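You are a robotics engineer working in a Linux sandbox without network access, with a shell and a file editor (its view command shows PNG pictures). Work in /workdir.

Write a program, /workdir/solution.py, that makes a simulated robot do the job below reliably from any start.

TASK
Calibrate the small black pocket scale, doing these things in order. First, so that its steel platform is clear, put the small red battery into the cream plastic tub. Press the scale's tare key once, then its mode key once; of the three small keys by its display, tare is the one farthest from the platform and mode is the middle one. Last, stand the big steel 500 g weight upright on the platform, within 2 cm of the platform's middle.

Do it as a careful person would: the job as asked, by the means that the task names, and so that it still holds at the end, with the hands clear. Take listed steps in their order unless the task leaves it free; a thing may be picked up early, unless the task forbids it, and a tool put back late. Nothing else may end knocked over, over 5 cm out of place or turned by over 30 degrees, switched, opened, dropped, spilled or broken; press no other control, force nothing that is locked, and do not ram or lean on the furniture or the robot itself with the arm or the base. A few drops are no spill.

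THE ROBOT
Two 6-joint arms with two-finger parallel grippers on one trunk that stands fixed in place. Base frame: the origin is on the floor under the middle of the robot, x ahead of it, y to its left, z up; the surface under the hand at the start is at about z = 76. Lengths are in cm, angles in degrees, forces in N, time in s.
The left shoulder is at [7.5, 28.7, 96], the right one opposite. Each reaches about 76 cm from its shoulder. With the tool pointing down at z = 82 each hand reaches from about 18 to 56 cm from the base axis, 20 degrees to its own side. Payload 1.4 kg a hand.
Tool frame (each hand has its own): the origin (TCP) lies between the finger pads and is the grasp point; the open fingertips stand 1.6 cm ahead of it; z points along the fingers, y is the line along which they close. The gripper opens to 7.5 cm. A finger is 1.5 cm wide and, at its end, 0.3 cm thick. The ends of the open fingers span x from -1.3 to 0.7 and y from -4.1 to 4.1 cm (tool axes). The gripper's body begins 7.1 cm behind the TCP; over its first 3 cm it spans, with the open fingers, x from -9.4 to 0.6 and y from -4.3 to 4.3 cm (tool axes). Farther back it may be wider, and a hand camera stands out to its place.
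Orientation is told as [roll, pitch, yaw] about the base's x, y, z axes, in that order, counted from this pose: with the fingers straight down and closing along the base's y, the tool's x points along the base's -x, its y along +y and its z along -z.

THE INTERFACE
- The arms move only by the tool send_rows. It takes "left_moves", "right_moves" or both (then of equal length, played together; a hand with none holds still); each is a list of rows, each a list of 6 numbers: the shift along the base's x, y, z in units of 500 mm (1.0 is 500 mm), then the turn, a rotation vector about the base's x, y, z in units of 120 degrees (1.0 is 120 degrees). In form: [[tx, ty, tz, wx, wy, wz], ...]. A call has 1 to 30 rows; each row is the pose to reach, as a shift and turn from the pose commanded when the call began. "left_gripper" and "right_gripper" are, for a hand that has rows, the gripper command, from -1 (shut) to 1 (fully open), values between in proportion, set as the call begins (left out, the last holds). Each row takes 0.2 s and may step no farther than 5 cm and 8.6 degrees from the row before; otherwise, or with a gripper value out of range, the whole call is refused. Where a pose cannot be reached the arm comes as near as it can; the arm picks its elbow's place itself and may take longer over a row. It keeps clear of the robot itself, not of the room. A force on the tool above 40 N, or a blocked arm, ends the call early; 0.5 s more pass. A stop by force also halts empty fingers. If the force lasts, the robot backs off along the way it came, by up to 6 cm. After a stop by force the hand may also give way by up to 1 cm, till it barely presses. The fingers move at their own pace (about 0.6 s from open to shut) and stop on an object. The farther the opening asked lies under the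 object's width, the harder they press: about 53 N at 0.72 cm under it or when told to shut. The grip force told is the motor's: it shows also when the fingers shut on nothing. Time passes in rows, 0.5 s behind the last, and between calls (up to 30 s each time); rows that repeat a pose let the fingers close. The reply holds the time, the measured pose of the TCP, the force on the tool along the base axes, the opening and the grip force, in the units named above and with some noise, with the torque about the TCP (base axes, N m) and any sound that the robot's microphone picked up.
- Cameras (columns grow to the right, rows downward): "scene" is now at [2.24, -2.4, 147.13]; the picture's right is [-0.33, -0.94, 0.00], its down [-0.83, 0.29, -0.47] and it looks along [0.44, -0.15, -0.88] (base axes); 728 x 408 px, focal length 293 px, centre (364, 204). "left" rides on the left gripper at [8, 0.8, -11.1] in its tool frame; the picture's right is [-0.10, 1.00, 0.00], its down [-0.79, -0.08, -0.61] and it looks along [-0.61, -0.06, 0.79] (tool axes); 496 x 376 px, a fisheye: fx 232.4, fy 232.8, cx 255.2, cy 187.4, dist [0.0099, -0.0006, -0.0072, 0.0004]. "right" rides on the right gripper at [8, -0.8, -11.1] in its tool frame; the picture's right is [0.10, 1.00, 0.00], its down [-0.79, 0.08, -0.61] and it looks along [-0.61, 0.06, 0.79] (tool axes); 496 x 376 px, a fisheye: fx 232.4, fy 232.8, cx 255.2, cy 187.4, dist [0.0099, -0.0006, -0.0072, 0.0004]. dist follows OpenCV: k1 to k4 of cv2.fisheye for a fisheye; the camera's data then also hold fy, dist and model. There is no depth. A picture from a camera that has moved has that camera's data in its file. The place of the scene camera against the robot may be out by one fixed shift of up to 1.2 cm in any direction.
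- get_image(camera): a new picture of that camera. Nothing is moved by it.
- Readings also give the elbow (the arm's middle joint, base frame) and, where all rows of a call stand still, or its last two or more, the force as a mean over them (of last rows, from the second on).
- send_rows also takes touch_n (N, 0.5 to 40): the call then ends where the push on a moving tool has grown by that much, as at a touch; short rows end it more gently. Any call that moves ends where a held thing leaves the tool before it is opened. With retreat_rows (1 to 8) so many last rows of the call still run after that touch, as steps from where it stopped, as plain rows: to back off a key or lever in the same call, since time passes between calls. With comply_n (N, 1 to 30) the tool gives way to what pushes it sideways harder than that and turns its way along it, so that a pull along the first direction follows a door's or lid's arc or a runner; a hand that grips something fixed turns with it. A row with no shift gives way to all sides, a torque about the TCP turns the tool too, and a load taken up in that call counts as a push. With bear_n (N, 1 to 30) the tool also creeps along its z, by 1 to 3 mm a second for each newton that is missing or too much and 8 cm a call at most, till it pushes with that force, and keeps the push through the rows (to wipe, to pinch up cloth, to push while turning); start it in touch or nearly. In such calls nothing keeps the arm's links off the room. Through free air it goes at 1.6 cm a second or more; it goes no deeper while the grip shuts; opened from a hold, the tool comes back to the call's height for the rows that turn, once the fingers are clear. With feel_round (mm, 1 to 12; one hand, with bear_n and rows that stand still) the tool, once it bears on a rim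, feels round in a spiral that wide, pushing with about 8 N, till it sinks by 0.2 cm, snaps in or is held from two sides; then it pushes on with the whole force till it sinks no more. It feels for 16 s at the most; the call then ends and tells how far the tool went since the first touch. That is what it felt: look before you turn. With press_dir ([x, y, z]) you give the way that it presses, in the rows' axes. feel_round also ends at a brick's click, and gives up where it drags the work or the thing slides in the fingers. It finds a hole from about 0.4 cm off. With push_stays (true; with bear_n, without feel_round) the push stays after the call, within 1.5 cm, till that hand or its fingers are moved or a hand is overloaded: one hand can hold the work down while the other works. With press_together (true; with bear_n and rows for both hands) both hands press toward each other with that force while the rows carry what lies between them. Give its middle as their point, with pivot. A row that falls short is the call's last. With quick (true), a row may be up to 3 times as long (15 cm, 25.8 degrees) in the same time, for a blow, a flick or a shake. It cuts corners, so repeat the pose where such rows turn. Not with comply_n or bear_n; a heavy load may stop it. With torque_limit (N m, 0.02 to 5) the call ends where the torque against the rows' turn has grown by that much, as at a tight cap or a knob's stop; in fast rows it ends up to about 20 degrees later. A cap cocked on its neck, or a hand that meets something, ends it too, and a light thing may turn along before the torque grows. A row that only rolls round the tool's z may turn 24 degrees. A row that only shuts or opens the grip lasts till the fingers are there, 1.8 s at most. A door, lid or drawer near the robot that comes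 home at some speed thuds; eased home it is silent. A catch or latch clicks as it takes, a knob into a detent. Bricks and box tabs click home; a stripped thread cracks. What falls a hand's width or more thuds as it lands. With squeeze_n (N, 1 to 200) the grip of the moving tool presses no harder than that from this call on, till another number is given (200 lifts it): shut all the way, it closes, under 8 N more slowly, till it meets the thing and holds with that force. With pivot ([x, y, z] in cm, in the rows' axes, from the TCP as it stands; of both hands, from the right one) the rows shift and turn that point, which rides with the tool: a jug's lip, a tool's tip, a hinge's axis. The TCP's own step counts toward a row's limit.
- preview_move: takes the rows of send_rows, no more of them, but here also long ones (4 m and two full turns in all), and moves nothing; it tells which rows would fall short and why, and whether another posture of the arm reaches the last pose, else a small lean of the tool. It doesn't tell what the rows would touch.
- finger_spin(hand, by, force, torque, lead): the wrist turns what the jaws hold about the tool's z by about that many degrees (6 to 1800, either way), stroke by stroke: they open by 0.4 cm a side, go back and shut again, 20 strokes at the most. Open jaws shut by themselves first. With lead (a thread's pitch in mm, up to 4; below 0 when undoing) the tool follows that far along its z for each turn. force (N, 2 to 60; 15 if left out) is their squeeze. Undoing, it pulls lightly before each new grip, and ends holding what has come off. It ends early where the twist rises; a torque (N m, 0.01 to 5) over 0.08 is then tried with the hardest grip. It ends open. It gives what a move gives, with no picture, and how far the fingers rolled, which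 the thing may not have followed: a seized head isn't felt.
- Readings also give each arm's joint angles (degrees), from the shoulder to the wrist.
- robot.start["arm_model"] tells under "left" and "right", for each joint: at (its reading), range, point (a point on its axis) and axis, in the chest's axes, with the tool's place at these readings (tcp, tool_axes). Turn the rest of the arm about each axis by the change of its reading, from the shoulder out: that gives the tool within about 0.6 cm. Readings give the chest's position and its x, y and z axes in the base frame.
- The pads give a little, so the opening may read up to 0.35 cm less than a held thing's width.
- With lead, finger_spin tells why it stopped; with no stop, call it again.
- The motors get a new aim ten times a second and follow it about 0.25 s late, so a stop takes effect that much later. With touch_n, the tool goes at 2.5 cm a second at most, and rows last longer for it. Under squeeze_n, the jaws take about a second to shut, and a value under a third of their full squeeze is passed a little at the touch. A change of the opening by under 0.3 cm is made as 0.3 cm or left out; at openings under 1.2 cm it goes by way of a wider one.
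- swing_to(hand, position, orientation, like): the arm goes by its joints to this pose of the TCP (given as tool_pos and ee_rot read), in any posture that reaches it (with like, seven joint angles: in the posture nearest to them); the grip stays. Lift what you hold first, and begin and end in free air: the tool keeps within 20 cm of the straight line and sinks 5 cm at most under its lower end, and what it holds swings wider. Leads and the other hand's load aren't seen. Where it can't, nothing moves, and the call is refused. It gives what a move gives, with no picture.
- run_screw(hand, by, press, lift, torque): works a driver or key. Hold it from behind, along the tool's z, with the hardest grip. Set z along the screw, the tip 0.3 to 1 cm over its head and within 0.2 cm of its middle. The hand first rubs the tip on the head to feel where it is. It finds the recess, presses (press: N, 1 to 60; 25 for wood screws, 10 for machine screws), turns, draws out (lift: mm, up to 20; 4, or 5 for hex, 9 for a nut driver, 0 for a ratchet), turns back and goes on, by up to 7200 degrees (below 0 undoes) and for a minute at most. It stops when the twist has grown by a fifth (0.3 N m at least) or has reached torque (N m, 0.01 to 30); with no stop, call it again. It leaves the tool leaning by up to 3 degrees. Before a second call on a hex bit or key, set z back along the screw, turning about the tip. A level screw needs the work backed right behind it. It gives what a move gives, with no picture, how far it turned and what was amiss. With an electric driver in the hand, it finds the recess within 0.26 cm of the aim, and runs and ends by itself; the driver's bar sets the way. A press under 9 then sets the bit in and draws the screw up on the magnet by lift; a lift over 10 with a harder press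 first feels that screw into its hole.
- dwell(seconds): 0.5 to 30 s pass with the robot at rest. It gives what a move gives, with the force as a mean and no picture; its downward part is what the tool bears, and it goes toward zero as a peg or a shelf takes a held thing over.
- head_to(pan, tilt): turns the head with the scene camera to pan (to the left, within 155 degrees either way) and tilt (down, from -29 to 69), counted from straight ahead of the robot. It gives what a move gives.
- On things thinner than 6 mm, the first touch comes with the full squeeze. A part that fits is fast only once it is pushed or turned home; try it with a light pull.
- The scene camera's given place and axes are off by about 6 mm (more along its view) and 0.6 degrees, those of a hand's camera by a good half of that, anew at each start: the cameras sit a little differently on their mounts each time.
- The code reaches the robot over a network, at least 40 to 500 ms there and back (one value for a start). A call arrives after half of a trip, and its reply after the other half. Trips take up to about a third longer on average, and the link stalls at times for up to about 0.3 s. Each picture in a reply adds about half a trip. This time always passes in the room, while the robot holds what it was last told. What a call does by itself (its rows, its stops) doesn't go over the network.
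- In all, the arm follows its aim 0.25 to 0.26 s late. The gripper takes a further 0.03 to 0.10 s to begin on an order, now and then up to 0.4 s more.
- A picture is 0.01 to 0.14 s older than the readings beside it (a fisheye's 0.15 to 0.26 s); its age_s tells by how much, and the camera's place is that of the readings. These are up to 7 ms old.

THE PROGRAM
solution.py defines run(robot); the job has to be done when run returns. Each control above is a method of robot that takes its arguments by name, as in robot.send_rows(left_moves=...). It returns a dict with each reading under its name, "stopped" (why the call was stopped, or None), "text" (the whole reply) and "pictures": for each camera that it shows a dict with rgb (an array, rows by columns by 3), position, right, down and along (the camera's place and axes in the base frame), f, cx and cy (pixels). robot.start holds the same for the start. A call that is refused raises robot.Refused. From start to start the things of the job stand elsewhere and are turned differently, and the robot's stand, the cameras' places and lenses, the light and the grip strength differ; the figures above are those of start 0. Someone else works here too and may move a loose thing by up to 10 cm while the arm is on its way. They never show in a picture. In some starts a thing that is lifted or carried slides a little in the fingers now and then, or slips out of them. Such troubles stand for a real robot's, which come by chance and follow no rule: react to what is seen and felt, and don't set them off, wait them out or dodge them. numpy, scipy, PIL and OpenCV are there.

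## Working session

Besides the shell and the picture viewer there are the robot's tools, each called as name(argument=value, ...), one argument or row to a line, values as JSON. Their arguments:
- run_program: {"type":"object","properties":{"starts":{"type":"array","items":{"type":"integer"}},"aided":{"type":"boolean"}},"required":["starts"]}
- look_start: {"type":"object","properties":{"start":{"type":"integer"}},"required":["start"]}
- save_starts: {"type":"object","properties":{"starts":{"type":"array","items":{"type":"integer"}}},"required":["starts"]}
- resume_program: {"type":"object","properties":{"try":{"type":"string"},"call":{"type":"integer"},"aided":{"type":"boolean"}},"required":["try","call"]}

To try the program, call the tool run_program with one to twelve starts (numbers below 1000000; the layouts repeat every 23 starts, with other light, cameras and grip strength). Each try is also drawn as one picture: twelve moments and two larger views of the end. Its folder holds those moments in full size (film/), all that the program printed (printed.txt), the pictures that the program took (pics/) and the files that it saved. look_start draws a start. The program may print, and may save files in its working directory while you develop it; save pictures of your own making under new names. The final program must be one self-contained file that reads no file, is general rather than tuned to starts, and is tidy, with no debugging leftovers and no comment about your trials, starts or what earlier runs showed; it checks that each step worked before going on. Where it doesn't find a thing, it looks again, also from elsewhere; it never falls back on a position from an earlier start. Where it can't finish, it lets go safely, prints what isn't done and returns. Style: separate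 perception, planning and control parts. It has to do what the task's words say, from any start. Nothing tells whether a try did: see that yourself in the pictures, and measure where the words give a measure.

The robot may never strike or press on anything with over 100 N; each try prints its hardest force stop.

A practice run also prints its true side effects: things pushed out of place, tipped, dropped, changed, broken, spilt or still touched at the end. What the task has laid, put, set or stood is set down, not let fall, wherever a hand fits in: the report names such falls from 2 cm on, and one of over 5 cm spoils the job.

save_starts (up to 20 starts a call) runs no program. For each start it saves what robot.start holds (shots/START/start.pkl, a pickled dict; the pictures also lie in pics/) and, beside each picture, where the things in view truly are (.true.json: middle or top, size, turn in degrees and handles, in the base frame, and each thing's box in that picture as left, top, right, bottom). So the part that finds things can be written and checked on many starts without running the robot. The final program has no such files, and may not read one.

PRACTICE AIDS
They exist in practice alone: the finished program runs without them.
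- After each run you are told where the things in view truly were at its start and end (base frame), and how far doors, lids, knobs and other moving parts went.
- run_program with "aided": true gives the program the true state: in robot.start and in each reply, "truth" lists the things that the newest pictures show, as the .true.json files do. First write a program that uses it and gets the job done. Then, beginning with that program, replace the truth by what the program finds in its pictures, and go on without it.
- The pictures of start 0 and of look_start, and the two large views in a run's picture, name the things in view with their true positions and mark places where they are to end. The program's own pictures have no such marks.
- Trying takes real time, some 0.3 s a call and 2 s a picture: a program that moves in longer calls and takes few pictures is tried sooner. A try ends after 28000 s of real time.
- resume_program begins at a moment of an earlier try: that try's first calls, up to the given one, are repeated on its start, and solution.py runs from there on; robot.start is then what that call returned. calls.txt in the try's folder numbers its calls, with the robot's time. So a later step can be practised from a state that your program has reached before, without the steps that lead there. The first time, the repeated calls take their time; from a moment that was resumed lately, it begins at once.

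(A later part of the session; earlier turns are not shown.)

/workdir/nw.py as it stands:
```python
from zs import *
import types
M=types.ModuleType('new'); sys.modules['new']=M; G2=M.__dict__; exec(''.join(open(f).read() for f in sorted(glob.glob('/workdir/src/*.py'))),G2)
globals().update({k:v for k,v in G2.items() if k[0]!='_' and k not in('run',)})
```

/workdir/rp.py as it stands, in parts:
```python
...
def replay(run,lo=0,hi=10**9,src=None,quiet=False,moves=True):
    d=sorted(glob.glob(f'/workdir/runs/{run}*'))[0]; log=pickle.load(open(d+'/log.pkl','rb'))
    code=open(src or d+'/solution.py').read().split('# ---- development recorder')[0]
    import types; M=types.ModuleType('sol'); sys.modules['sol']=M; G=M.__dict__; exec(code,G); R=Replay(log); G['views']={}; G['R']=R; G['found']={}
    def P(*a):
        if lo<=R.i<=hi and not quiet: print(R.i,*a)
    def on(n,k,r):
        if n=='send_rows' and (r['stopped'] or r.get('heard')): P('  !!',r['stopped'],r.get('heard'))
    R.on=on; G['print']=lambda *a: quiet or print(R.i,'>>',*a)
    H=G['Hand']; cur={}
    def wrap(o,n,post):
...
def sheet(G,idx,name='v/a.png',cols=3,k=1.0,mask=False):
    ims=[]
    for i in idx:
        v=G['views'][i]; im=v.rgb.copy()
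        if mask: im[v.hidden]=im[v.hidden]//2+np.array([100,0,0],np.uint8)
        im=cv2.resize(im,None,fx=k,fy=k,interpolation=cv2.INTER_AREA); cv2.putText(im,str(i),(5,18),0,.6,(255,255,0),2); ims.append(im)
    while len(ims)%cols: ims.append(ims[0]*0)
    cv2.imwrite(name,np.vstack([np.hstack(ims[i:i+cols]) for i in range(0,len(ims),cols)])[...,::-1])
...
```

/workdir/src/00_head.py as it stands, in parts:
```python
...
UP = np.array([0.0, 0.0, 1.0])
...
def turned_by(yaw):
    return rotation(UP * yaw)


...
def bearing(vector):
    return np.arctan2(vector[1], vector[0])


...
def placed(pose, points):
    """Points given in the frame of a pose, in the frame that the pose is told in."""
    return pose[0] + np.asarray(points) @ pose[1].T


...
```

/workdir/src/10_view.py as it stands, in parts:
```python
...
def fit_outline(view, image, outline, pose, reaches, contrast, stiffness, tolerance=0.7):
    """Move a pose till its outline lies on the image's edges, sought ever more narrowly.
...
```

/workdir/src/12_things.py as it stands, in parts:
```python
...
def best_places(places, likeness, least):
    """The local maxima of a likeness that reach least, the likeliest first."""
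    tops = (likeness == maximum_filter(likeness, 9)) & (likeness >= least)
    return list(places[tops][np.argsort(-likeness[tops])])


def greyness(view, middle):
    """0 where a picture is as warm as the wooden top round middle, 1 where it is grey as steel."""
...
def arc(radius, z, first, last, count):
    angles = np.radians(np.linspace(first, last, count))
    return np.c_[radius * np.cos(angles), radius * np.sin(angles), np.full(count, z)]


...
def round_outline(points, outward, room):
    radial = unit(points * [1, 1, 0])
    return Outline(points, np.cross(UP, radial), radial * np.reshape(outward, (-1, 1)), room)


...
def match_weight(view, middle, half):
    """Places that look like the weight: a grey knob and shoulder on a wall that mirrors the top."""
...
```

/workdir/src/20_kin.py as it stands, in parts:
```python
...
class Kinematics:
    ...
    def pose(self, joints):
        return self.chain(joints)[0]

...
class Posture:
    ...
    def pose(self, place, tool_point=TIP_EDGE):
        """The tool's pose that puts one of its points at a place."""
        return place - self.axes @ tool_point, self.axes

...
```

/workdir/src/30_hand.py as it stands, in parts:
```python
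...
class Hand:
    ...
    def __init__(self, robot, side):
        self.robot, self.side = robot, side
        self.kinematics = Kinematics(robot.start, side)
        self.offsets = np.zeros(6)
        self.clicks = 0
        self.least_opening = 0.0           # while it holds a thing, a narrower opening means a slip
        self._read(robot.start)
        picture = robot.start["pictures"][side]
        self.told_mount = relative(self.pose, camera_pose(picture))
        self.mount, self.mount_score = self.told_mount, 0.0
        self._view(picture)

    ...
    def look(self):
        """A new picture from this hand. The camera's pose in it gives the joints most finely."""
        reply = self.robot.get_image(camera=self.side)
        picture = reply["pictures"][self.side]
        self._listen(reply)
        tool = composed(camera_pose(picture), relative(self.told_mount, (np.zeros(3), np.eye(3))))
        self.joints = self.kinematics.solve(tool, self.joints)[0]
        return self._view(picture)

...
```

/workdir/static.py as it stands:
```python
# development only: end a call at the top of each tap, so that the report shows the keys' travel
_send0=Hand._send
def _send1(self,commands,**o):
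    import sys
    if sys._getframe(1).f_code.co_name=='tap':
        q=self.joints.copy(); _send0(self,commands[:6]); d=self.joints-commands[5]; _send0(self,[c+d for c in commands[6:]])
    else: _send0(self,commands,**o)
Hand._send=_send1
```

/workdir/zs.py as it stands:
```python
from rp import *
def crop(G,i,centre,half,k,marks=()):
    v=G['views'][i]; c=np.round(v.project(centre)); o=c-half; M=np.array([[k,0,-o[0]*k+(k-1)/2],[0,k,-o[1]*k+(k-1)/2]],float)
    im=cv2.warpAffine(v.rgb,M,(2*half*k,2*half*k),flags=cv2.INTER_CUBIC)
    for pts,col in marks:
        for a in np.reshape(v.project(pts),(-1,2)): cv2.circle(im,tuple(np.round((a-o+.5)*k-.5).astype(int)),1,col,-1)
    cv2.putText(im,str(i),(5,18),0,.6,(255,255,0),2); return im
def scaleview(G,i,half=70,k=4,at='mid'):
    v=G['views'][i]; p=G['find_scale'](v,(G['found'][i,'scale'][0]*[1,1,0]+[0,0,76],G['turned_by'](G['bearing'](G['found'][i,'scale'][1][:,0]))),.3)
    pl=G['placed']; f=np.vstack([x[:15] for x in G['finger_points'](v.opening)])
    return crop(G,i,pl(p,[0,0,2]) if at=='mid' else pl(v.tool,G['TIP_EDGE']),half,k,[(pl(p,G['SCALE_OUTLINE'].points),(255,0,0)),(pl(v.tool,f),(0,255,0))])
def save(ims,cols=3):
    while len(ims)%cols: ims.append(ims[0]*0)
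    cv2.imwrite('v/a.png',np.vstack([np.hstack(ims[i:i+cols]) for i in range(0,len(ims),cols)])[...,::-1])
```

run_program(
  starts=[4,9,10,12],
  aided=true,
)

```text
start 4: the program ran to its end; ended at 259 s after 406 calls; force stops 0; side effects: none; picture: runs/016_start4/film.png
truly, at the start (base frame, cm): battery middle [31.9, -25.9, 78.6], turned -61.0 degrees; spent battery tub middle [42.1, -9.3, 79.0], turned -25.0 degrees; calibration weight middle [24.0, -44.0, 79.3], turned 144.0 degrees; pocket scale platform top [35.3, -28.2, 78.1], turned -135.0 degrees; pocket scale middle [34.3, -27.2, 77.1], turned -135.0 degrees; tester slider middle [18.2, -58.8, 77.7], slid to 0.0 (shut 0.0, open 2.0); woven mat middle [50.2, -46.0, 76.1], its own corners [[54.8, -18.0, 76.1], [22.3, -50.6, 76.1], [45.6, -73.9, 76.1], [78.1, -41.4, 76.1]], 100% lying open; battery tester middle [17.4, -62.6, 77.0], turned -135.0 degrees
truly, at the end (base frame, cm): battery middle [42.0, -9.1, 76.9], turned 23.0 degrees; spent battery tub middle [42.1, -9.3, 79.0], turned -25.0 degrees; calibration weight middle [29.4, -34.4, 79.3], turned 141.0 degrees; pocket scale platform top [35.3, -28.2, 78.1], turned -135.0 degrees; pocket scale middle [34.3, -27.2, 77.1], turned -135.0 degrees; tester slider middle [18.2, -58.8, 77.7], slid to 0.0 (shut 0.0, open 2.0); woven mat middle [50.2, -46.0, 76.1], its own corners [[54.8, -18.0, 76.1], [22.3, -50.6, 76.1], [45.6, -73.9, 76.1], [78.1, -41.4, 76.1]], 100% lying open; battery tester middle [17.4, -62.6, 77.0], turned -135.0 degrees
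truly, parts that move: tester slider slides from 0 (shut) to 20 (open) mm: 0 at the start, 0 to 0 on the way, 0 at the end; left work table drawer slides from 0 (shut) to 661 (open) mm: 0 at the start, 0 to 0 on the way, 0 at the end; tare key slides from 0 (shut) to 1 (open) mm: -0 at the start, -0 to 0.9 on the way, -0 at the end; mode key slides from 0 (shut) to 1 (open) mm: -0 at the start, -0 to 1 on the way, -0 at the end; power key slides from 0 (shut) to 1 (open) mm: -0 at the start, -0 to -0 on the way, -0 at the end; right work table drawer slides from 0 (shut) to 661 (open) mm: 0 at the start, 0 to 0 on the way, 0 at the end; case hook turns from 0 (shut) to 70 (open) degrees: 0 at the start, 0 to 0 on the way, 0 at the end; weight case lid turns from 0 (shut) to 92 (open) degrees: -0 at the start, -0 to -0 on the way, -0 at the end
Trouble: what the right hand held has slipped.
Trouble: the weight is not where it was last seen.
Trouble: the work is out of reach.
Trouble: the work is out of reach.
Trouble: the work is out of reach.
Trouble: the work is out of reach.
Not done: standing the weight on the platform.

start 9: the program ran to its end; ended at 154 s after 95 calls; force stops 0; side effects: none; picture: runs/016_start9/film.png
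truly, at the start (base frame, cm): battery middle [50.6, 1.6, 78.6], turned 110.0 degrees; spent battery tub middle [51.3, 19.3, 79.0], turned -162.0 degrees; calibration weight middle [46.3, -17.3, 79.3], turned -171.0 degrees; pocket scale platform top [49.9, 0.0, 78.1], turned -90.0 degrees; pocket scale middle [48.5, 0.0, 77.1], turned -90.0 degrees; weighing dish middle [60.5, 27.5, 77.1], turned -90.0 degrees
truly, at the end (base frame, cm): battery middle [51.6, 19.3, 76.9], turned 166.0 degrees; spent battery tub middle [51.3, 19.3, 79.0], turned -162.0 degrees; tare key middle [43.6, -2.0, 77.9], slid to -0.0 (shut 0.0, open 0.1); mode key middle [44.3, -2.0, 77.9], slid to -0.0 (shut 0.0, open 0.1); calibration weight middle [49.6, -0.1, 81.4], turned -174.0 degrees; pocket scale platform top [49.9, 0.0, 78.1], turned -90.0 degrees; tester slider middle [59.5, -33.7, 77.7], slid to 0.0 (shut 0.0, open 2.0); weighing dish middle [60.5, 27.5, 77.1], turned -90.0 degrees; power key middle [44.9, -2.0, 77.9], slid to -0.0 (shut 0.0, open 0.1); battery tester middle [61.6, -37.0, 77.0], turned -90.0 degrees; pocket scale middle [48.5, 0.0, 77.1], turned -90.0 degrees
truly, parts that move: tester slider slides from 0 (shut) to 20 (open) mm: 0 at the start, 0 to 0 on the way, 0 at the end; left work table drawer slides from 0 (shut) to 661 (open) mm: 0 at the start, 0 to 0 on the way, 0 at the end; tare key slides from 0 (shut) to 1 (open) mm: -0 at the start, -0 to 1 on the way, -0 at the end; mode key slides from 0 (shut) to 1 (open) mm: -0 at the start, -0 to 1 on the way, -0 at the end; power key slides from 0 (shut) to 1 (open) mm: -0 at the start, -0 to -0 on the way, -0 at the end; right work table drawer slides from 0 (shut) to 661 (open) mm: 0 at the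 start, 0 to 0 on the way, 0 at the end; case hook turns from 0 (shut) to 70 (open) degrees: 0 at the start, 0 to 0 on the way, 0 at the end
The job is done.

start 10: the program ran to its end; ended at 231 s after 132 calls; force stops 0; side effects: none; picture: runs/016_start10/film.png
truly, at the start (base frame, cm): battery middle [42.1, -4.3, 78.6], turned -174.0 degrees; spent battery tub middle [44.7, 19.2, 79.0], turned 6.0 degrees; calibration weight middle [40.2, -32.2, 79.3], turned -88.0 degrees; pocket scale platform top [44.9, -5.0, 78.1], turned -90.0 degrees; pocket scale middle [43.5, -5.0, 77.1], turned -90.0 degrees; tester slider middle [54.4, -38.7, 77.7], slid to 0.0 (shut 0.0, open 2.0); battery tester middle [56.6, -42.0, 77.0], turned -90.0 degrees; weighing dish middle [55.5, 22.5, 77.1], turned -90.0 degrees
truly, at the end (base frame, cm): battery middle [44.8, 20.2, 76.9], turned 161.0 degrees; spent battery tub middle [44.6, 19.4, 79.0], turned 6.0 degrees; tare key middle [38.6, -7.0, 77.9], slid to -0.0 (shut 0.0, open 0.1); mode key middle [39.3, -7.0, 77.9], slid to -0.0 (shut 0.0, open 0.1); calibration weight middle [44.7, -5.0, 81.4], turned -85.0 degrees; pocket scale platform top [44.9, -5.0, 78.1], turned -90.0 degrees; power key middle [39.9, -7.0, 77.9], slid to -0.0 (shut 0.0, open 0.1); tester slider middle [54.4, -38.7, 77.7], slid to 0.0 (shut 0.0, open 2.0); weighing dish middle [55.5, 22.5, 77.1], turned -90.0 degrees; pocket scale middle [43.5, -5.0, 77.1], turned -90.0 degrees; battery tester middle [56.6, -42.0, 77.0], turned -90.0 degrees; teaspoon middle [60.0, 42.0, 76.7], turned -82.0 degrees
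truly, parts that move: tester slider slides from 0 (shut) to 20 (open) mm: 0 at the start, 0 to 0 on the way, 0 at the end; right work table drawer slides from 0 (shut) to 661 (open) mm: 0 at the start, 0 to 0 on the way, 0 at the end; left work table drawer slides from 0 (shut) to 661 (open) mm: 0 at the start, 0 to 0 on the way, 0 at the end; tare key slides from 0 (shut) to 1 (open) mm: -0 at the start, -0 to 1 on the way, -0 at the end; mode key slides from 0 (shut) to 1 (open) mm: -0 at the start, -0 to 1 on the way, -0 at the end; power key slides from 0 (shut) to 1 (open) mm: -0 at the start, -0 to -0 on the way, -0 at the end; case hook turns from 0 (shut) to 70 (open) degrees: 0 at the start, 0 to 0 on the way, 0 at the end; weight case lid turns from 0 (shut) to 92 (open) degrees: -0 at the start, -0 to -0 on the way, -0 at the end
Trouble: the right arm stopped short: stopped in row 6 (right hand): the held thing left the tool; the commanded pose is now the measured one.
The job is done.

start 12: the program ran to its end; ended at 29 s after 10 calls; force stops 0; side effects: none; picture: runs/016_start12/film.png
truly, at the start (base frame, cm): battery middle [43.9, -2.2, 78.5], turned 62.0 degrees; spent battery tub middle [49.6, 16.2, 79.0], turned 20.0 degrees; calibration weight middle [54.0, -28.7, 79.3], turned -79.0 degrees; pocket scale platform top [49.9, -5.0, 78.1], turned -90.0 degrees; pocket scale middle [48.5, -5.0, 77.1], turned -90.0 degrees; tester slider middle [59.4, -38.7, 77.7], slid to 0.0 (shut 0.0, open 2.0); weighing dish middle [60.5, 22.5, 77.1], turned -90.0 degrees
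truly, at the end (base frame, cm): battery middle [43.9, -2.2, 78.5], turned 62.0 degrees; spent battery tub middle [49.6, 16.2, 79.0], turned 20.0 degrees; calibration weight middle [54.0, -28.7, 79.3], turned -79.0 degrees; pocket scale platform top [49.9, -5.0, 78.1], turned -90.0 degrees; tester slider middle [59.4, -38.7, 77.7], slid to 0.0 (shut 0.0, open 2.0); pocket scale middle [48.5, -5.0, 77.1], turned -90.0 degrees; weighing dish middle [60.5, 22.5, 77.1], turned -90.0 degrees; battery tester middle [61.6, -42.0, 77.0], turned -90.0 degrees
truly, parts that move: tester slider slides from 0 (shut) to 20 (open) mm: 0 at the start, 0 to 0 on the way, 0 at the end
Trouble: the left hand cannot reach [50.0, -4.0, 89.0].
Trouble: the left hand cannot reach [50.0, -4.0, 89.0].
Trouble: the left hand cannot reach [50.0, -4.0, 89.0].
Trouble: the left hand cannot reach [50.0, -4.0, 89.0].
Trouble: the left hand cannot reach [50.0, -4.0, 89.0].
Trouble: the left hand cannot reach [50.0, -4.0, 89.0].
Not done: putting the battery into the tub, pressing the tare key, pressing the mode key, standing the weight on the platform.
```

```bash
cd /workdir
sed -i "s/\.split('# ---- development recorder')\[0\]/.split('# ---- development recorder')[0]/" rp.py
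python rp.py 016_start4 0 999 | grep -A22 'grip 0.0 3' | cut -c1-130; python rp.py 016_start10 0 999 | grep -B5 -A12 '!! stopped' | cut -c1-130;  python - <<'E'
from zs import *
G=replay('016_start4',quiet=True); k=list(G['views']); print(k[-6:]); log=G['R'].log
import collections; print(collections.Counter(n for n,k,r in log))
i=[i for i,(n,kk,r) in enumerate(log) if n=='get_image' and kk['camera']=='scene']; print(i)
sheet(G,k[-3:])
a=cv2.imread('v/a.png'); b=log[i[-1]][2]['pictures']['scene']['rgb'][32:,:,::-1]
cv2.imwrite('v/a.png',np.hstack([a[:,496:],b]))
E
```

```text
140   grip 0.0 3.75
141   bear -4.9 [ 24.55 -44.55  77.5 ]
142 r move [ 24.71 -44.7   81.47] err [ 0.16 -0.15  0.06]
144    slide 0.02 (n1 s0.97 v0.88)
145 >> Trouble: what the right hand held has slipped.
147 r move [ 31.12 -32.87  81.67] err [ 0.   -0.04  0.44]
148   grip 6.6 6.64
149 r move [ 31.8  -32.47  84.8 ] err [ 0.38  0.28 -0.2 ]
151 r move [ 33.45 -24.54  88.32] err [-0.24  0.06 -0.28]
152    scale (n2 s0.98 v0.84) [ 35.47 -26.27  76.29] tilt 1.6 edge-tare [ 2.28  1.98 10.09]
152    weight_on_scale (n19 s0.42 v1.00) None rel None
184   grip 7.5 7.5
185 r move [ 28.97 -34.85  88.33] err [ 0.14 -0.07  0.33]
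186    weight_on_table (n8 s0.57 v1.00) None rel None
186 >> Trouble: the weight is not where it was last seen.
188 r move [ 33.67 -24.52  88.38] err [ 0.05  0.07 -0.22]
189    scale (n1 s1.00 v0.86) [ 34.82 -25.68  75.97] tilt 0.5 edge-tare [ 2.86  2.13 10.38]
189    weight_on_scale (n19 s0.38 v1.00) None rel None
190 r move [ 17.54 -14.08  99.42] err [ 0.08 -0.07  0.08]
243 >> Trouble: the work is out of reach.
245 r move [ 33.79 -24.69  88.5 ] err [-0.14 -0.01 -0.1 ]
246    scale (n1 s0.99 v0.86) [ 35.2  -25.79  76.04] tilt 0.6 edge-tare [ 2.91  2.06 10.45]
246    weight_on_scale (n19 s0.42 v1.00) None rel None
85    weight_on_table (n1 s0.98 v1.00) [ 41.54 -32.55  75.84] rel [ 0.47 -0.22 -7.36]
86 r move [ 40.97 -32.49  77.56] err [-0.02  0.02  0.12]
87    weight_on_table (n1 s0.98 v1.00) [ 41.46 -32.52  75.96] rel [ 0.45 -0.06 -1.61]
88   grip 0.0 3.74
89   bear -4.9 [ 41.05 -32.49  77.6 ]
90   !! stopped in row 6 (right hand): the held thing left the tool; the commanded pose is now the measured one None
90 >> Trouble: the right arm stopped short: stopped in row 6 (right hand): the held thing left the tool; the commanded pose is now
92   grip 6.6 6.58
93 r move [ 42.36 -32.66  85.02] err [-0.13 -0.04  0.02]
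94 r move [42.67 -4.77 88.57] err [-0.04 -0.02 -0.03]
95    scale (n1 s0.99 v0.85) [44.58 -4.84 76.21] tilt 0.8 edge-tare [ 2.89  2.08 10.33]
95    weight_on_scale (n19 s0.38 v1.00) None rel None
98   grip 7.5 7.46
99 r move [ 40.22 -32.3   87.91] err [ 0.18  0.17 -0.09]
100    weight_on_table (n2 s0.98 v1.00) [ 40.4  -32.18  75.72] rel [  0.17   0.12 -12.18]
104   grip 6.6 6.58
105    weight_on_table (n1 s0.98 v1.00) [ 40.49 -32.17  75.6 ] rel [  0.25   0.12 -12.31]
106 r move [ 39.64 -32.28  86.11] err [-0.29 -0.15 -0.09]
[152, 186, 189, 246, 300, 354]
Counter({'preview_move': 305, 'send_rows': 60, 'get_image': 39, 'head_to': 2, 'start': 1})
[3, 192]
```

View /workdir/v/a.png

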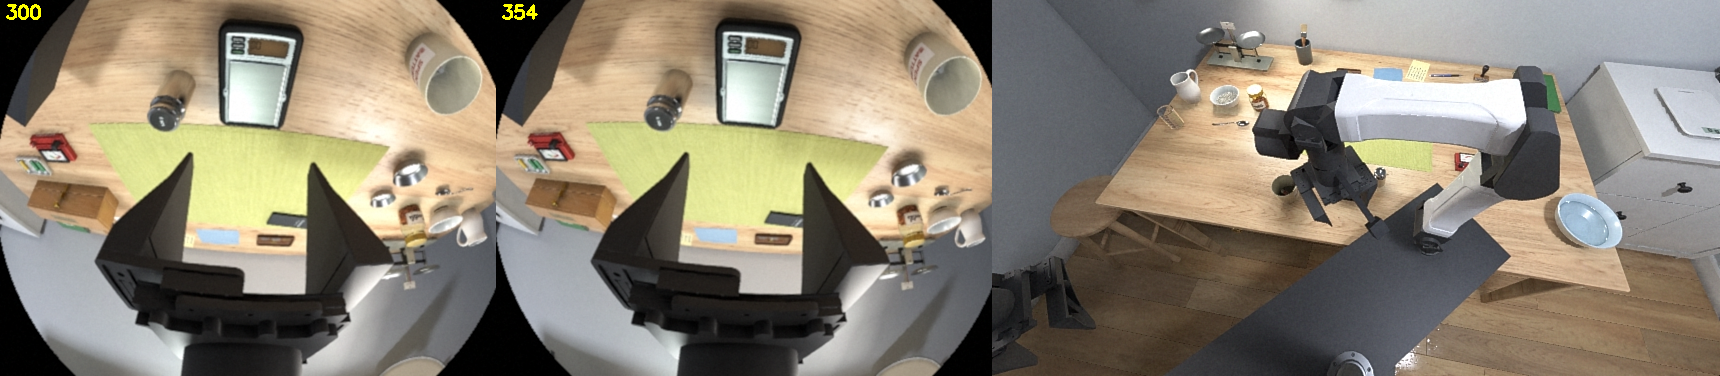

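```bash
cd /workdir && cat > t39.py <<'E'
from nw import *
G=replay('016_start4',quiet=True); v=G['views'][186]
e=np.array([30.0,-33.5,76.]); 
pl,lk=match_weight(v,e,14); b=best_places(pl,lk,0.2)[:4]; print(b,[lk[np.all(pl==p,-1)] for p in b])
points = np.vstack([arc(1.79, 4.6, -95, 95, 24), arc(1.55, 6.35, 100, 260, 20)])
outline = round_outline(points, -np.ones(len(points)), np.ones(len(points)))
image = greyness(v, e)
F=[fit_outline(v,image,outline,(p,turned_by(bearing(v.pose[0]-p))),(0.6,0.35,0.2),0.12,[0.02,0.02,2.0]+[1e4]*3,tolerance=1.2) for p in [b[0],*(b[0]+arc(.7,0,0,300,6))]]
print([(round(f.score,2),f.pose[0]) for f in F]); f=max(F,key=lambda f:f.score)
a=crop(G,186,f.pose[0]+4*UP,45,5,[(placed(f.pose,points),(255,0,0))]); v.rgb=np.repeat((image*255).astype(np.uint8)[...,None],3,2)
save([a,crop(G,186,f.pose[0]+4*UP,45,5,[(placed(f.pose,points),(255,0,0))])],2)
E
python t39.py
```

```text
[array([ 36.5, -30.5,  76. ]), array([ 31., -34.,  76.]), array([ 29., -28.,  76.]), array([ 16., -30.,  76.])] [array([0.46]), array([0.43]), array([0.35]), array([0.35])]
[(np.float64(0.3), array([ 35.68, -30.93,  76.09])), (0.0, array([ 37.2, -30.5,  76. ])), (0.0, array([ 36.85, -29.89,  76.  ])), (np.float64(0.3), array([ 35.5 , -30.51,  75.99])), (np.float64(0.27), array([ 34.85, -30.95,  76.44])), (np.float64(0.27), array([ 35.71, -30.96,  76.1 ])), (np.float64(0.25), array([ 36.17, -31.19,  76.04]))]
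```

View /workdir/v/a.png

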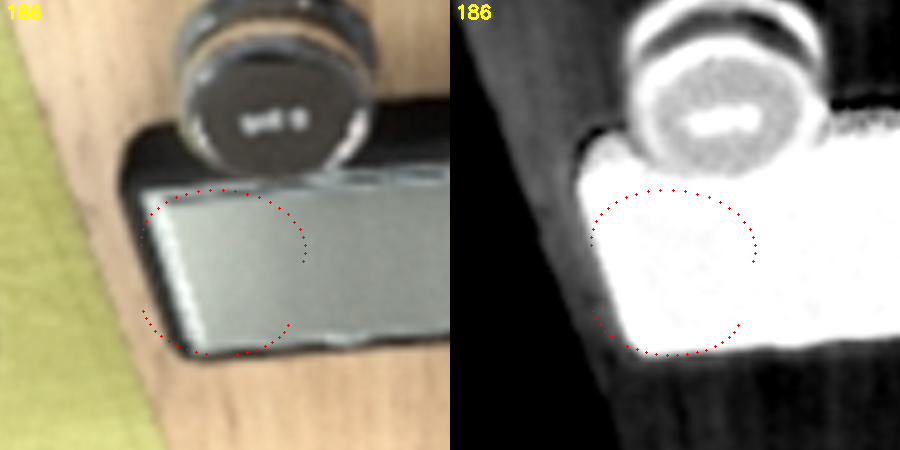

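```bash
cd /workdir; ls; wc -l src/*; cat build.sh; cat src/00_head.py src/10_view.py
```

```text
__pycache__
base.py
build.sh
cam0.py
dev.py
disp.py
exp1.py
exp2.py
exp3.py
finger.pkl
fits.pkl
kin.py
kt.sh
lst.py
mont.py
nw.py
pics
rec.py
rp.py
runs
sfit.py
shots
sol_v1.py
solution.py
src
src_ctx2
src_ctx3
start0
static.py
t1.py
t10.py
t11.py
t12.py
t13.py
t14.py
t15.py
t16.py
t17.py
t18.py
t19.py
t2.py
t20.py
t21.py
t22.py
t23.py
t24.py
t25.py
t26.py
t27.py
t28.py
t29.py
t3.py
t30.py
t31.py
t32.py
t33.py
t34.py
t35.py
t36.py
t37.py
t38.py
t39.py
t4.py
t5.py
t6.py
t7.py
t8.py
t9.py
v
zs.py
  129 src/00_head.py
  196 src/10_view.py
   97 src/11_scale.py
  140 src/12_things.py
   94 src/13_battery.py
  218 src/20_kin.py
  211 src/30_hand.py
  452 src/40_job.py
 1537 total
#!/bin/sh
cd /workdir; cat src/*.py > solution.py; [ "$1" = final ] || cat rec.py >> solution.py; python -m py_compile solution.py
"""Calibrate the pocket scale: battery into the tub, tare key, mode key, weight onto the platform.

Lengths are in cm and angles in radians, unless a name says otherwise. A pose is a pair
(position, axes), with the axes as the columns of a matrix.
"""
from copy import copy
from dataclasses import dataclass, replace
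from functools import partial
from itertools import product

import cv2
import numpy as np
from scipy.ndimage import gaussian_filter, map_coordinates, maximum_filter
from scipy.optimize import least_squares
from scipy.spatial.transform import Rotation

# ----------------------------------------------------------------------------------------------
# The things, the hand, and some geometry
# ----------------------------------------------------------------------------------------------

TABLE_Z = 76.0
WORK_AREA = np.array([40.0, 0.0, TABLE_Z])
UP = np.array([0.0, 0.0, 1.0])
FINGERS_DOWN = np.diag([-1.0, 1.0, -1.0])

# The scale's frame stands on the table under its middle; x runs from the keys to the platform.
SCALE_HALF = np.array([6.3, 3.8])
SCALE_TOP = 2.1
PLATFORM = np.array([1.4, 0.0, SCALE_TOP])
KEYS = {"tare": np.array([-4.91, -1.98, SCALE_TOP]),
        "mode": np.array([-4.26, -1.98, SCALE_TOP])}
KEY_ROW_HALF = np.array([0.95, 0.65])      # the three keys, with the mode key in their middle

BATTERY_RADIUS, BATTERY_RED_LENGTH, BATTERY_CAP_LENGTH = 0.5, 3.45, 1.0
TUB_RADIUS, TUB_HEIGHT = 3.48, 6.0
WEIGHT_RADIUS, WEIGHT_HEIGHT = 1.9, 6.6

# Tool frame: the edge of the fingertips on the camera's side, and the outline of one finger
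# round its tip, with y counted from the finger's pad.
FULL_OPENING = 7.5
TIP_EDGE = np.array([0.54, 0.0, 1.66])
FINGER_OUTLINE = np.array([
    [0.75, 1.97, -4.39], [0.75, 1.65, -3.64], [0.75, 1.34, -2.89], [0.75, 1.02, -2.14],
    [0.75, 0.65, -1.14], [0.75, 0.52, -0.39], [0.75, 0.39, 0.36], [0.75, 0.27, 1.01],
    [0.54, 0.10, 1.66],
    [-0.73, 0.04, 1.41], [-1.11, 0.03, 0.91], [-1.54, 0.02, 0.36], [-2.12, 0.03, -0.39],
    [-2.70, 0.06, -1.14], [-3.28, 0.08, -1.89]])
FINGER_ROOT = np.array([[0.75, 0.0, -7.1], [0.75, 2.6, -7.1], [0.75, 2.4, -5.0], [-7.0, 0.0, -7.1]])
CUBE = np.array(list(product((-1.0, 0.0, 1.0), repeat=3)))
GRIPPER_BODY = [-4.4, 0.0, -8.6] + CUBE * [5.0, 4.3, 1.5]
CAMERA_BODY = [8.5, 0.0, -11.8] + CUBE * [2.2, 3.0, 2.2]


class Trouble(Exception):
    """Something did not go as planned."""


def rotation(vector):
    return cv2.Rodrigues(np.asarray(vector, float))[0]


def rotation_vector(matrix):
    return Rotation.from_matrix(matrix).as_rotvec()


def turned_by(yaw):
    return rotation(UP * yaw)


def heading(yaw):
    return np.array([np.cos(yaw), np.sin(yaw), 0.0])


def bearing(vector):
    return np.arctan2(vector[1], vector[0])


def unit(vectors):
    return vectors / (np.linalg.norm(vectors, axis=-1, keepdims=True) + 1e-12)


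def wrapped(angle, period=2 * np.pi):
    return (angle + period / 2) % period - period / 2


def at_height(point, z):
    return np.array([point[0], point[1], z])


def ground_distance(a, b):
    return np.hypot(a[0] - b[0], a[1] - b[1])


def placed(pose, points):
    """Points given in the frame of a pose, in the frame that the pose is told in."""
    return pose[0] + np.asarray(points) @ pose[1].T


def within(pose, points):
    """The inverse of placed."""
    return (np.asarray(points) - pose[0]) @ pose[1]


def relative(frame, pose):
    return within(frame, pose[0]), frame[1].T @ pose[1]


def composed(frame, pose):
    return placed(frame, pose[0]), frame[1] @ pose[1]


def raised(pose, height):
    return pose[0] + height * UP, pose[1]


def over_scale(scale, point):
    return bool((abs(within(scale, point)[:2]) < SCALE_HALF - 0.1).all())


def finger_points(opening):
    """The corners of the two fingers, in the tool's frame."""
    finger = np.vstack([FINGER_OUTLINE, FINGER_ROOT]) + [0, opening / 2, 0]
    return finger, finger * [1, -1, 1]


def hand_points(opening):
    return np.vstack([*finger_points(opening), GRIPPER_BODY, CAMERA_BODY])


# ----------------------------------------------------------------------------------------------
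# Perception: pictures in, places of things out
# ----------------------------------------------------------------------------------------------

def camera_pose(picture):
    left, _, right = np.linalg.svd(np.array([picture[k] for k in ("right", "down", "along")]).T)
    return np.array(picture["position"], float), left @ right


class View:
    """A picture, its lens, the camera's pose and the pixels that the robot's own hand hides."""

    def __init__(self, picture, pose=None):
        self.rgb = np.ascontiguousarray(picture["rgb"])
        self.pose = pose or camera_pose(picture)
        self.focal = np.array([picture["f"], picture.get("fy", picture["f"])])
        self.centre = np.array([picture["cx"], picture["cy"]])
        self.fisheye = picture.get("dist")
        self.hidden = np.zeros(self.rgb.shape[:2], bool)

    def _distortion(self, angle):
        return 1 + angle ** 2 * np.polyval(self.fisheye[::-1], angle ** 2)

    def project(self, points):
        local = within(self.pose, points)
        if self.fisheye is None:
            return local[..., :2] / np.maximum(local[..., 2:], 1e-3) * self.focal + self.centre
        radius = np.linalg.norm(local[..., :2], axis=-1, keepdims=True) + 1e-9
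        angle = np.arctan2(radius, local[..., 2:])
        angle = angle * self._distortion(np.minimum(angle, 1.4))
        return local[..., :2] * angle / radius * self.focal + self.centre

    def rays(self, pixels):
        flat = (np.asarray(pixels, float) - self.centre) / self.focal
        radius = np.linalg.norm(flat, axis=-1, keepdims=True) + 1e-9
        angle = np.arctan(radius) if self.fisheye is None else radius
        if self.fisheye is not None:
            for _ in range(5):
                angle = radius / self._distortion(angle)
        return np.concatenate([flat * np.sin(angle) / radius, np.cos(angle)], -1) @ self.pose[1].T

    def on_plane(self, pixels, z):
        rays = self.rays(pixels)
        return self.pose[0] + rays * (z - self.pose[0][2]) / np.minimum(rays[..., 2:], -1e-3)

    def sees(self, pixels):
        last = np.array(self.hidden.shape[::-1]) - 1
        index = np.clip(np.round(pixels), 0, last).astype(int)
        inside = ((pixels > 2) & (pixels < last - 2)).all(-1)
        return inside & ~self.hidden[index[..., 1], index[..., 0]]

    def sample(self, image, points):
        """An image's values at points in the room, and which of these are in view."""
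        pixels = self.project(points)
        values = map_coordinates(image, [pixels[..., 1], pixels[..., 0]], order=1, mode="nearest")
        return values, self.sees(pixels)

    def pixels_per_cm(self, point):
        return self.focal[0] / np.linalg.norm(point - self.pose[0])

    def brightness(self):
        return gaussian_filter(self.rgb[..., 1:].mean(2), 0.5)

    def hide(self, points, margin=4):
        """Count as hidden what lies behind the convex body with these corners."""
        mask = np.zeros(self.hidden.shape, np.uint8)
        corners = np.round(np.clip(self.project(points), -1e4, 1e4)).astype(np.int32)
        cv2.fillConvexPoly(mask, cv2.convexHull(corners), 1)
        self.hidden |= cv2.dilate(mask, np.ones((2 * margin + 1,) * 2, np.uint8)) > 0

    def without(self, points):
        """A copy in which this body is hidden too."""
        view = copy(self)
        view.hidden = self.hidden.copy()
        view.hide(points)
        return view

    def hide_own_hand(self, tool, opening):
        for finger in finger_points(opening):
            self.hide(placed(tool, finger))
        self.hidden[int(self.project(placed(tool, [0.75, 0, -6.2]))[1]) - 4:] = True


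class TopView:
    """A level patch at height z as seen from straight above: rows along x, columns along y."""

    def __init__(self, view, middle, half, z, resolution):
        self.resolution = resolution
        steps = np.arange(-half, half, 0.5 / resolution)
        x, y = np.meshgrid(middle[0] + steps, middle[1] + steps, indexing="ij")
        points = np.dstack([x, y, np.full_like(x, z)])
        pixels = view.project(points).astype(np.float32)
        rgb = cv2.remap(view.rgb, pixels[..., 0], pixels[..., 1], cv2.INTER_LINEAR,
                        borderMode=cv2.BORDER_REPLICATE)
        self.rgb, self.points, self.seen = (
            cv2.resize(layer.astype(np.float32), None, fx=0.5, fy=0.5, interpolation=cv2.INTER_AREA)
            for layer in (rgb, points, view.sees(pixels)))


def correlate(image, kernel):
    return cv2.filter2D(image.astype(np.float32), -1, kernel.astype(np.float32),
                        borderType=cv2.BORDER_REPLICATE)


@dataclass
class Outline:
    """Points on a thing's edges, in its own frame."""
    points: np.ndarray
    along: np.ndarray      # the direction of the edge
    rising: np.ndarray     # the direction in which the picture's value rises
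    room: np.ndarray       # how far the edge may be sought without mistaking another for it


@dataclass
class Fit:
    pose: tuple
    score: float           # the share of the visible outline that the picture confirms
    visible: float         # the share of the outline that is in view


def steepest_rise(image, pixels, normals, reach):
    """Where the image rises most along each normal, within reach pixels, and by how much."""
    steps = np.arange(-reach - 1, reach + 1.01, 0.25)
    samples = pixels[:, None] + normals[:, None] * steps[:, None]
    profile = map_coordinates(image, [samples[..., 1], samples[..., 0]], order=1, mode="nearest")
    rise, steps = profile[:, 6:] - profile[:, :-6], steps[3:-3]
    before, here, after = rise[:, :-2], rise[:, 1:-1], rise[:, 2:]
    peaks = np.where((here > before) & (here >= after), here, 0.0)
    best = (peaks * np.exp(-0.35 * (steps[1:-1] / reach) ** 2)).argmax(1)
    pick = np.arange(len(best)), best
    bend = np.minimum(before[pick] - 2 * here[pick] + after[pick], -1e-9)
    offset = steps[1:-1][best] + 0.25 * np.clip((before[pick] - after[pick]) / (2 * bend), -1, 1)
    return pixels + normals * offset[:, None], peaks[pick]


def fit_outline(view, image, outline, pose, reaches, contrast, stiffness, tolerance=0.7):
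    """Move a pose till its outline lies on the image's edges, sought ever more narrowly.

    stiffness holds the pose back, in pixels per cm of shift and per radian of turn. The blur
    that lets bright areas spread over dark ones is fitted along with the pose.
    """
    start, change = pose, np.zeros(7)
    ppc = view.pixels_per_cm(pose[0])

    def moved(x):
        return start[0] + x[:3], rotation(x[3:6]) @ start[1]

    for reach in reaches:
        pixels, along, rising = (view.project(placed(pose, outline.points + 0.01 * way))
                                 for way in (0, outline.along, outline.rising))
        normals = unit((along - pixels)[:, ::-1] * [-1, 1])
        normals *= np.sign(((rising - pixels) * normals).sum(1, keepdims=True))
        reach_px = max(1.5, reach * ppc)
        found, strength = steepest_rise(image, pixels, normals, reach_px)
        visible = view.sees(pixels)
        used = visible & (strength > contrast) & (outline.room >= reach)
        if used.sum() < 10:
            return Fit(start, 0.0, visible.mean())

        def gaps(x):
            model = view.project(placed(moved(x), outline.points[used]))
            return ((model - found[used]) * normals[used]).sum(1) - x[6]

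        softness = max(tolerance / 2, reach_px / 5)
        change = least_squares(
            lambda x: np.r_[np.sign(g := gaps(x)) * softness * np.sqrt(np.log1p((g / softness) ** 2)),
                            x[:6] * stiffness, 2 * x[6]],
            change, method="lm", max_nfev=200).x
        pose = moved(change)
    return Fit(pose, (abs(gaps(change)) < tolerance).sum() / visible.sum(), visible.mean())


def best_fit(fits, least, ample):
    """The pose of the best fit, if it scores at least so much. An ample score ends the trying."""
    best = None
    for fit in fits:
        if fit.score >= (best.score if best else least):
            best = fit
            if fit.score >= ample:
                break
    return best.pose if best else None


def find_fingers(view, tool, opening):
    """The tool's pose as the outline of its open fingers shows it."""
    along = np.gradient(FINGER_OUTLINE, axis=0)
    tip = FINGER_OUTLINE[:, 2].argmax()
    along[tip - 1], along[tip], along[tip + 1] = along[tip - 2], [0, 1, 0], along[tip + 2]
    rising = np.array([[0, 1, 0]] * tip + [[0, 0, 1]] + [[0, -1, 0]] * (len(along) - tip - 1))
    both = [np.vstack([part, part * [1, -1, 1]])
            for part in (FINGER_OUTLINE + [0, opening / 2, 0], along, rising)]
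    outline = Outline(*both, np.full(2 * len(along), np.inf))
    return fit_outline(view, gaussian_filter(view.rgb.mean(2), 0.5), outline, tool,
                       (0.8, 0.7, 0.35, 0.18, 0.12), 15, [0.5] * 3 + [1e4] * 3)
```

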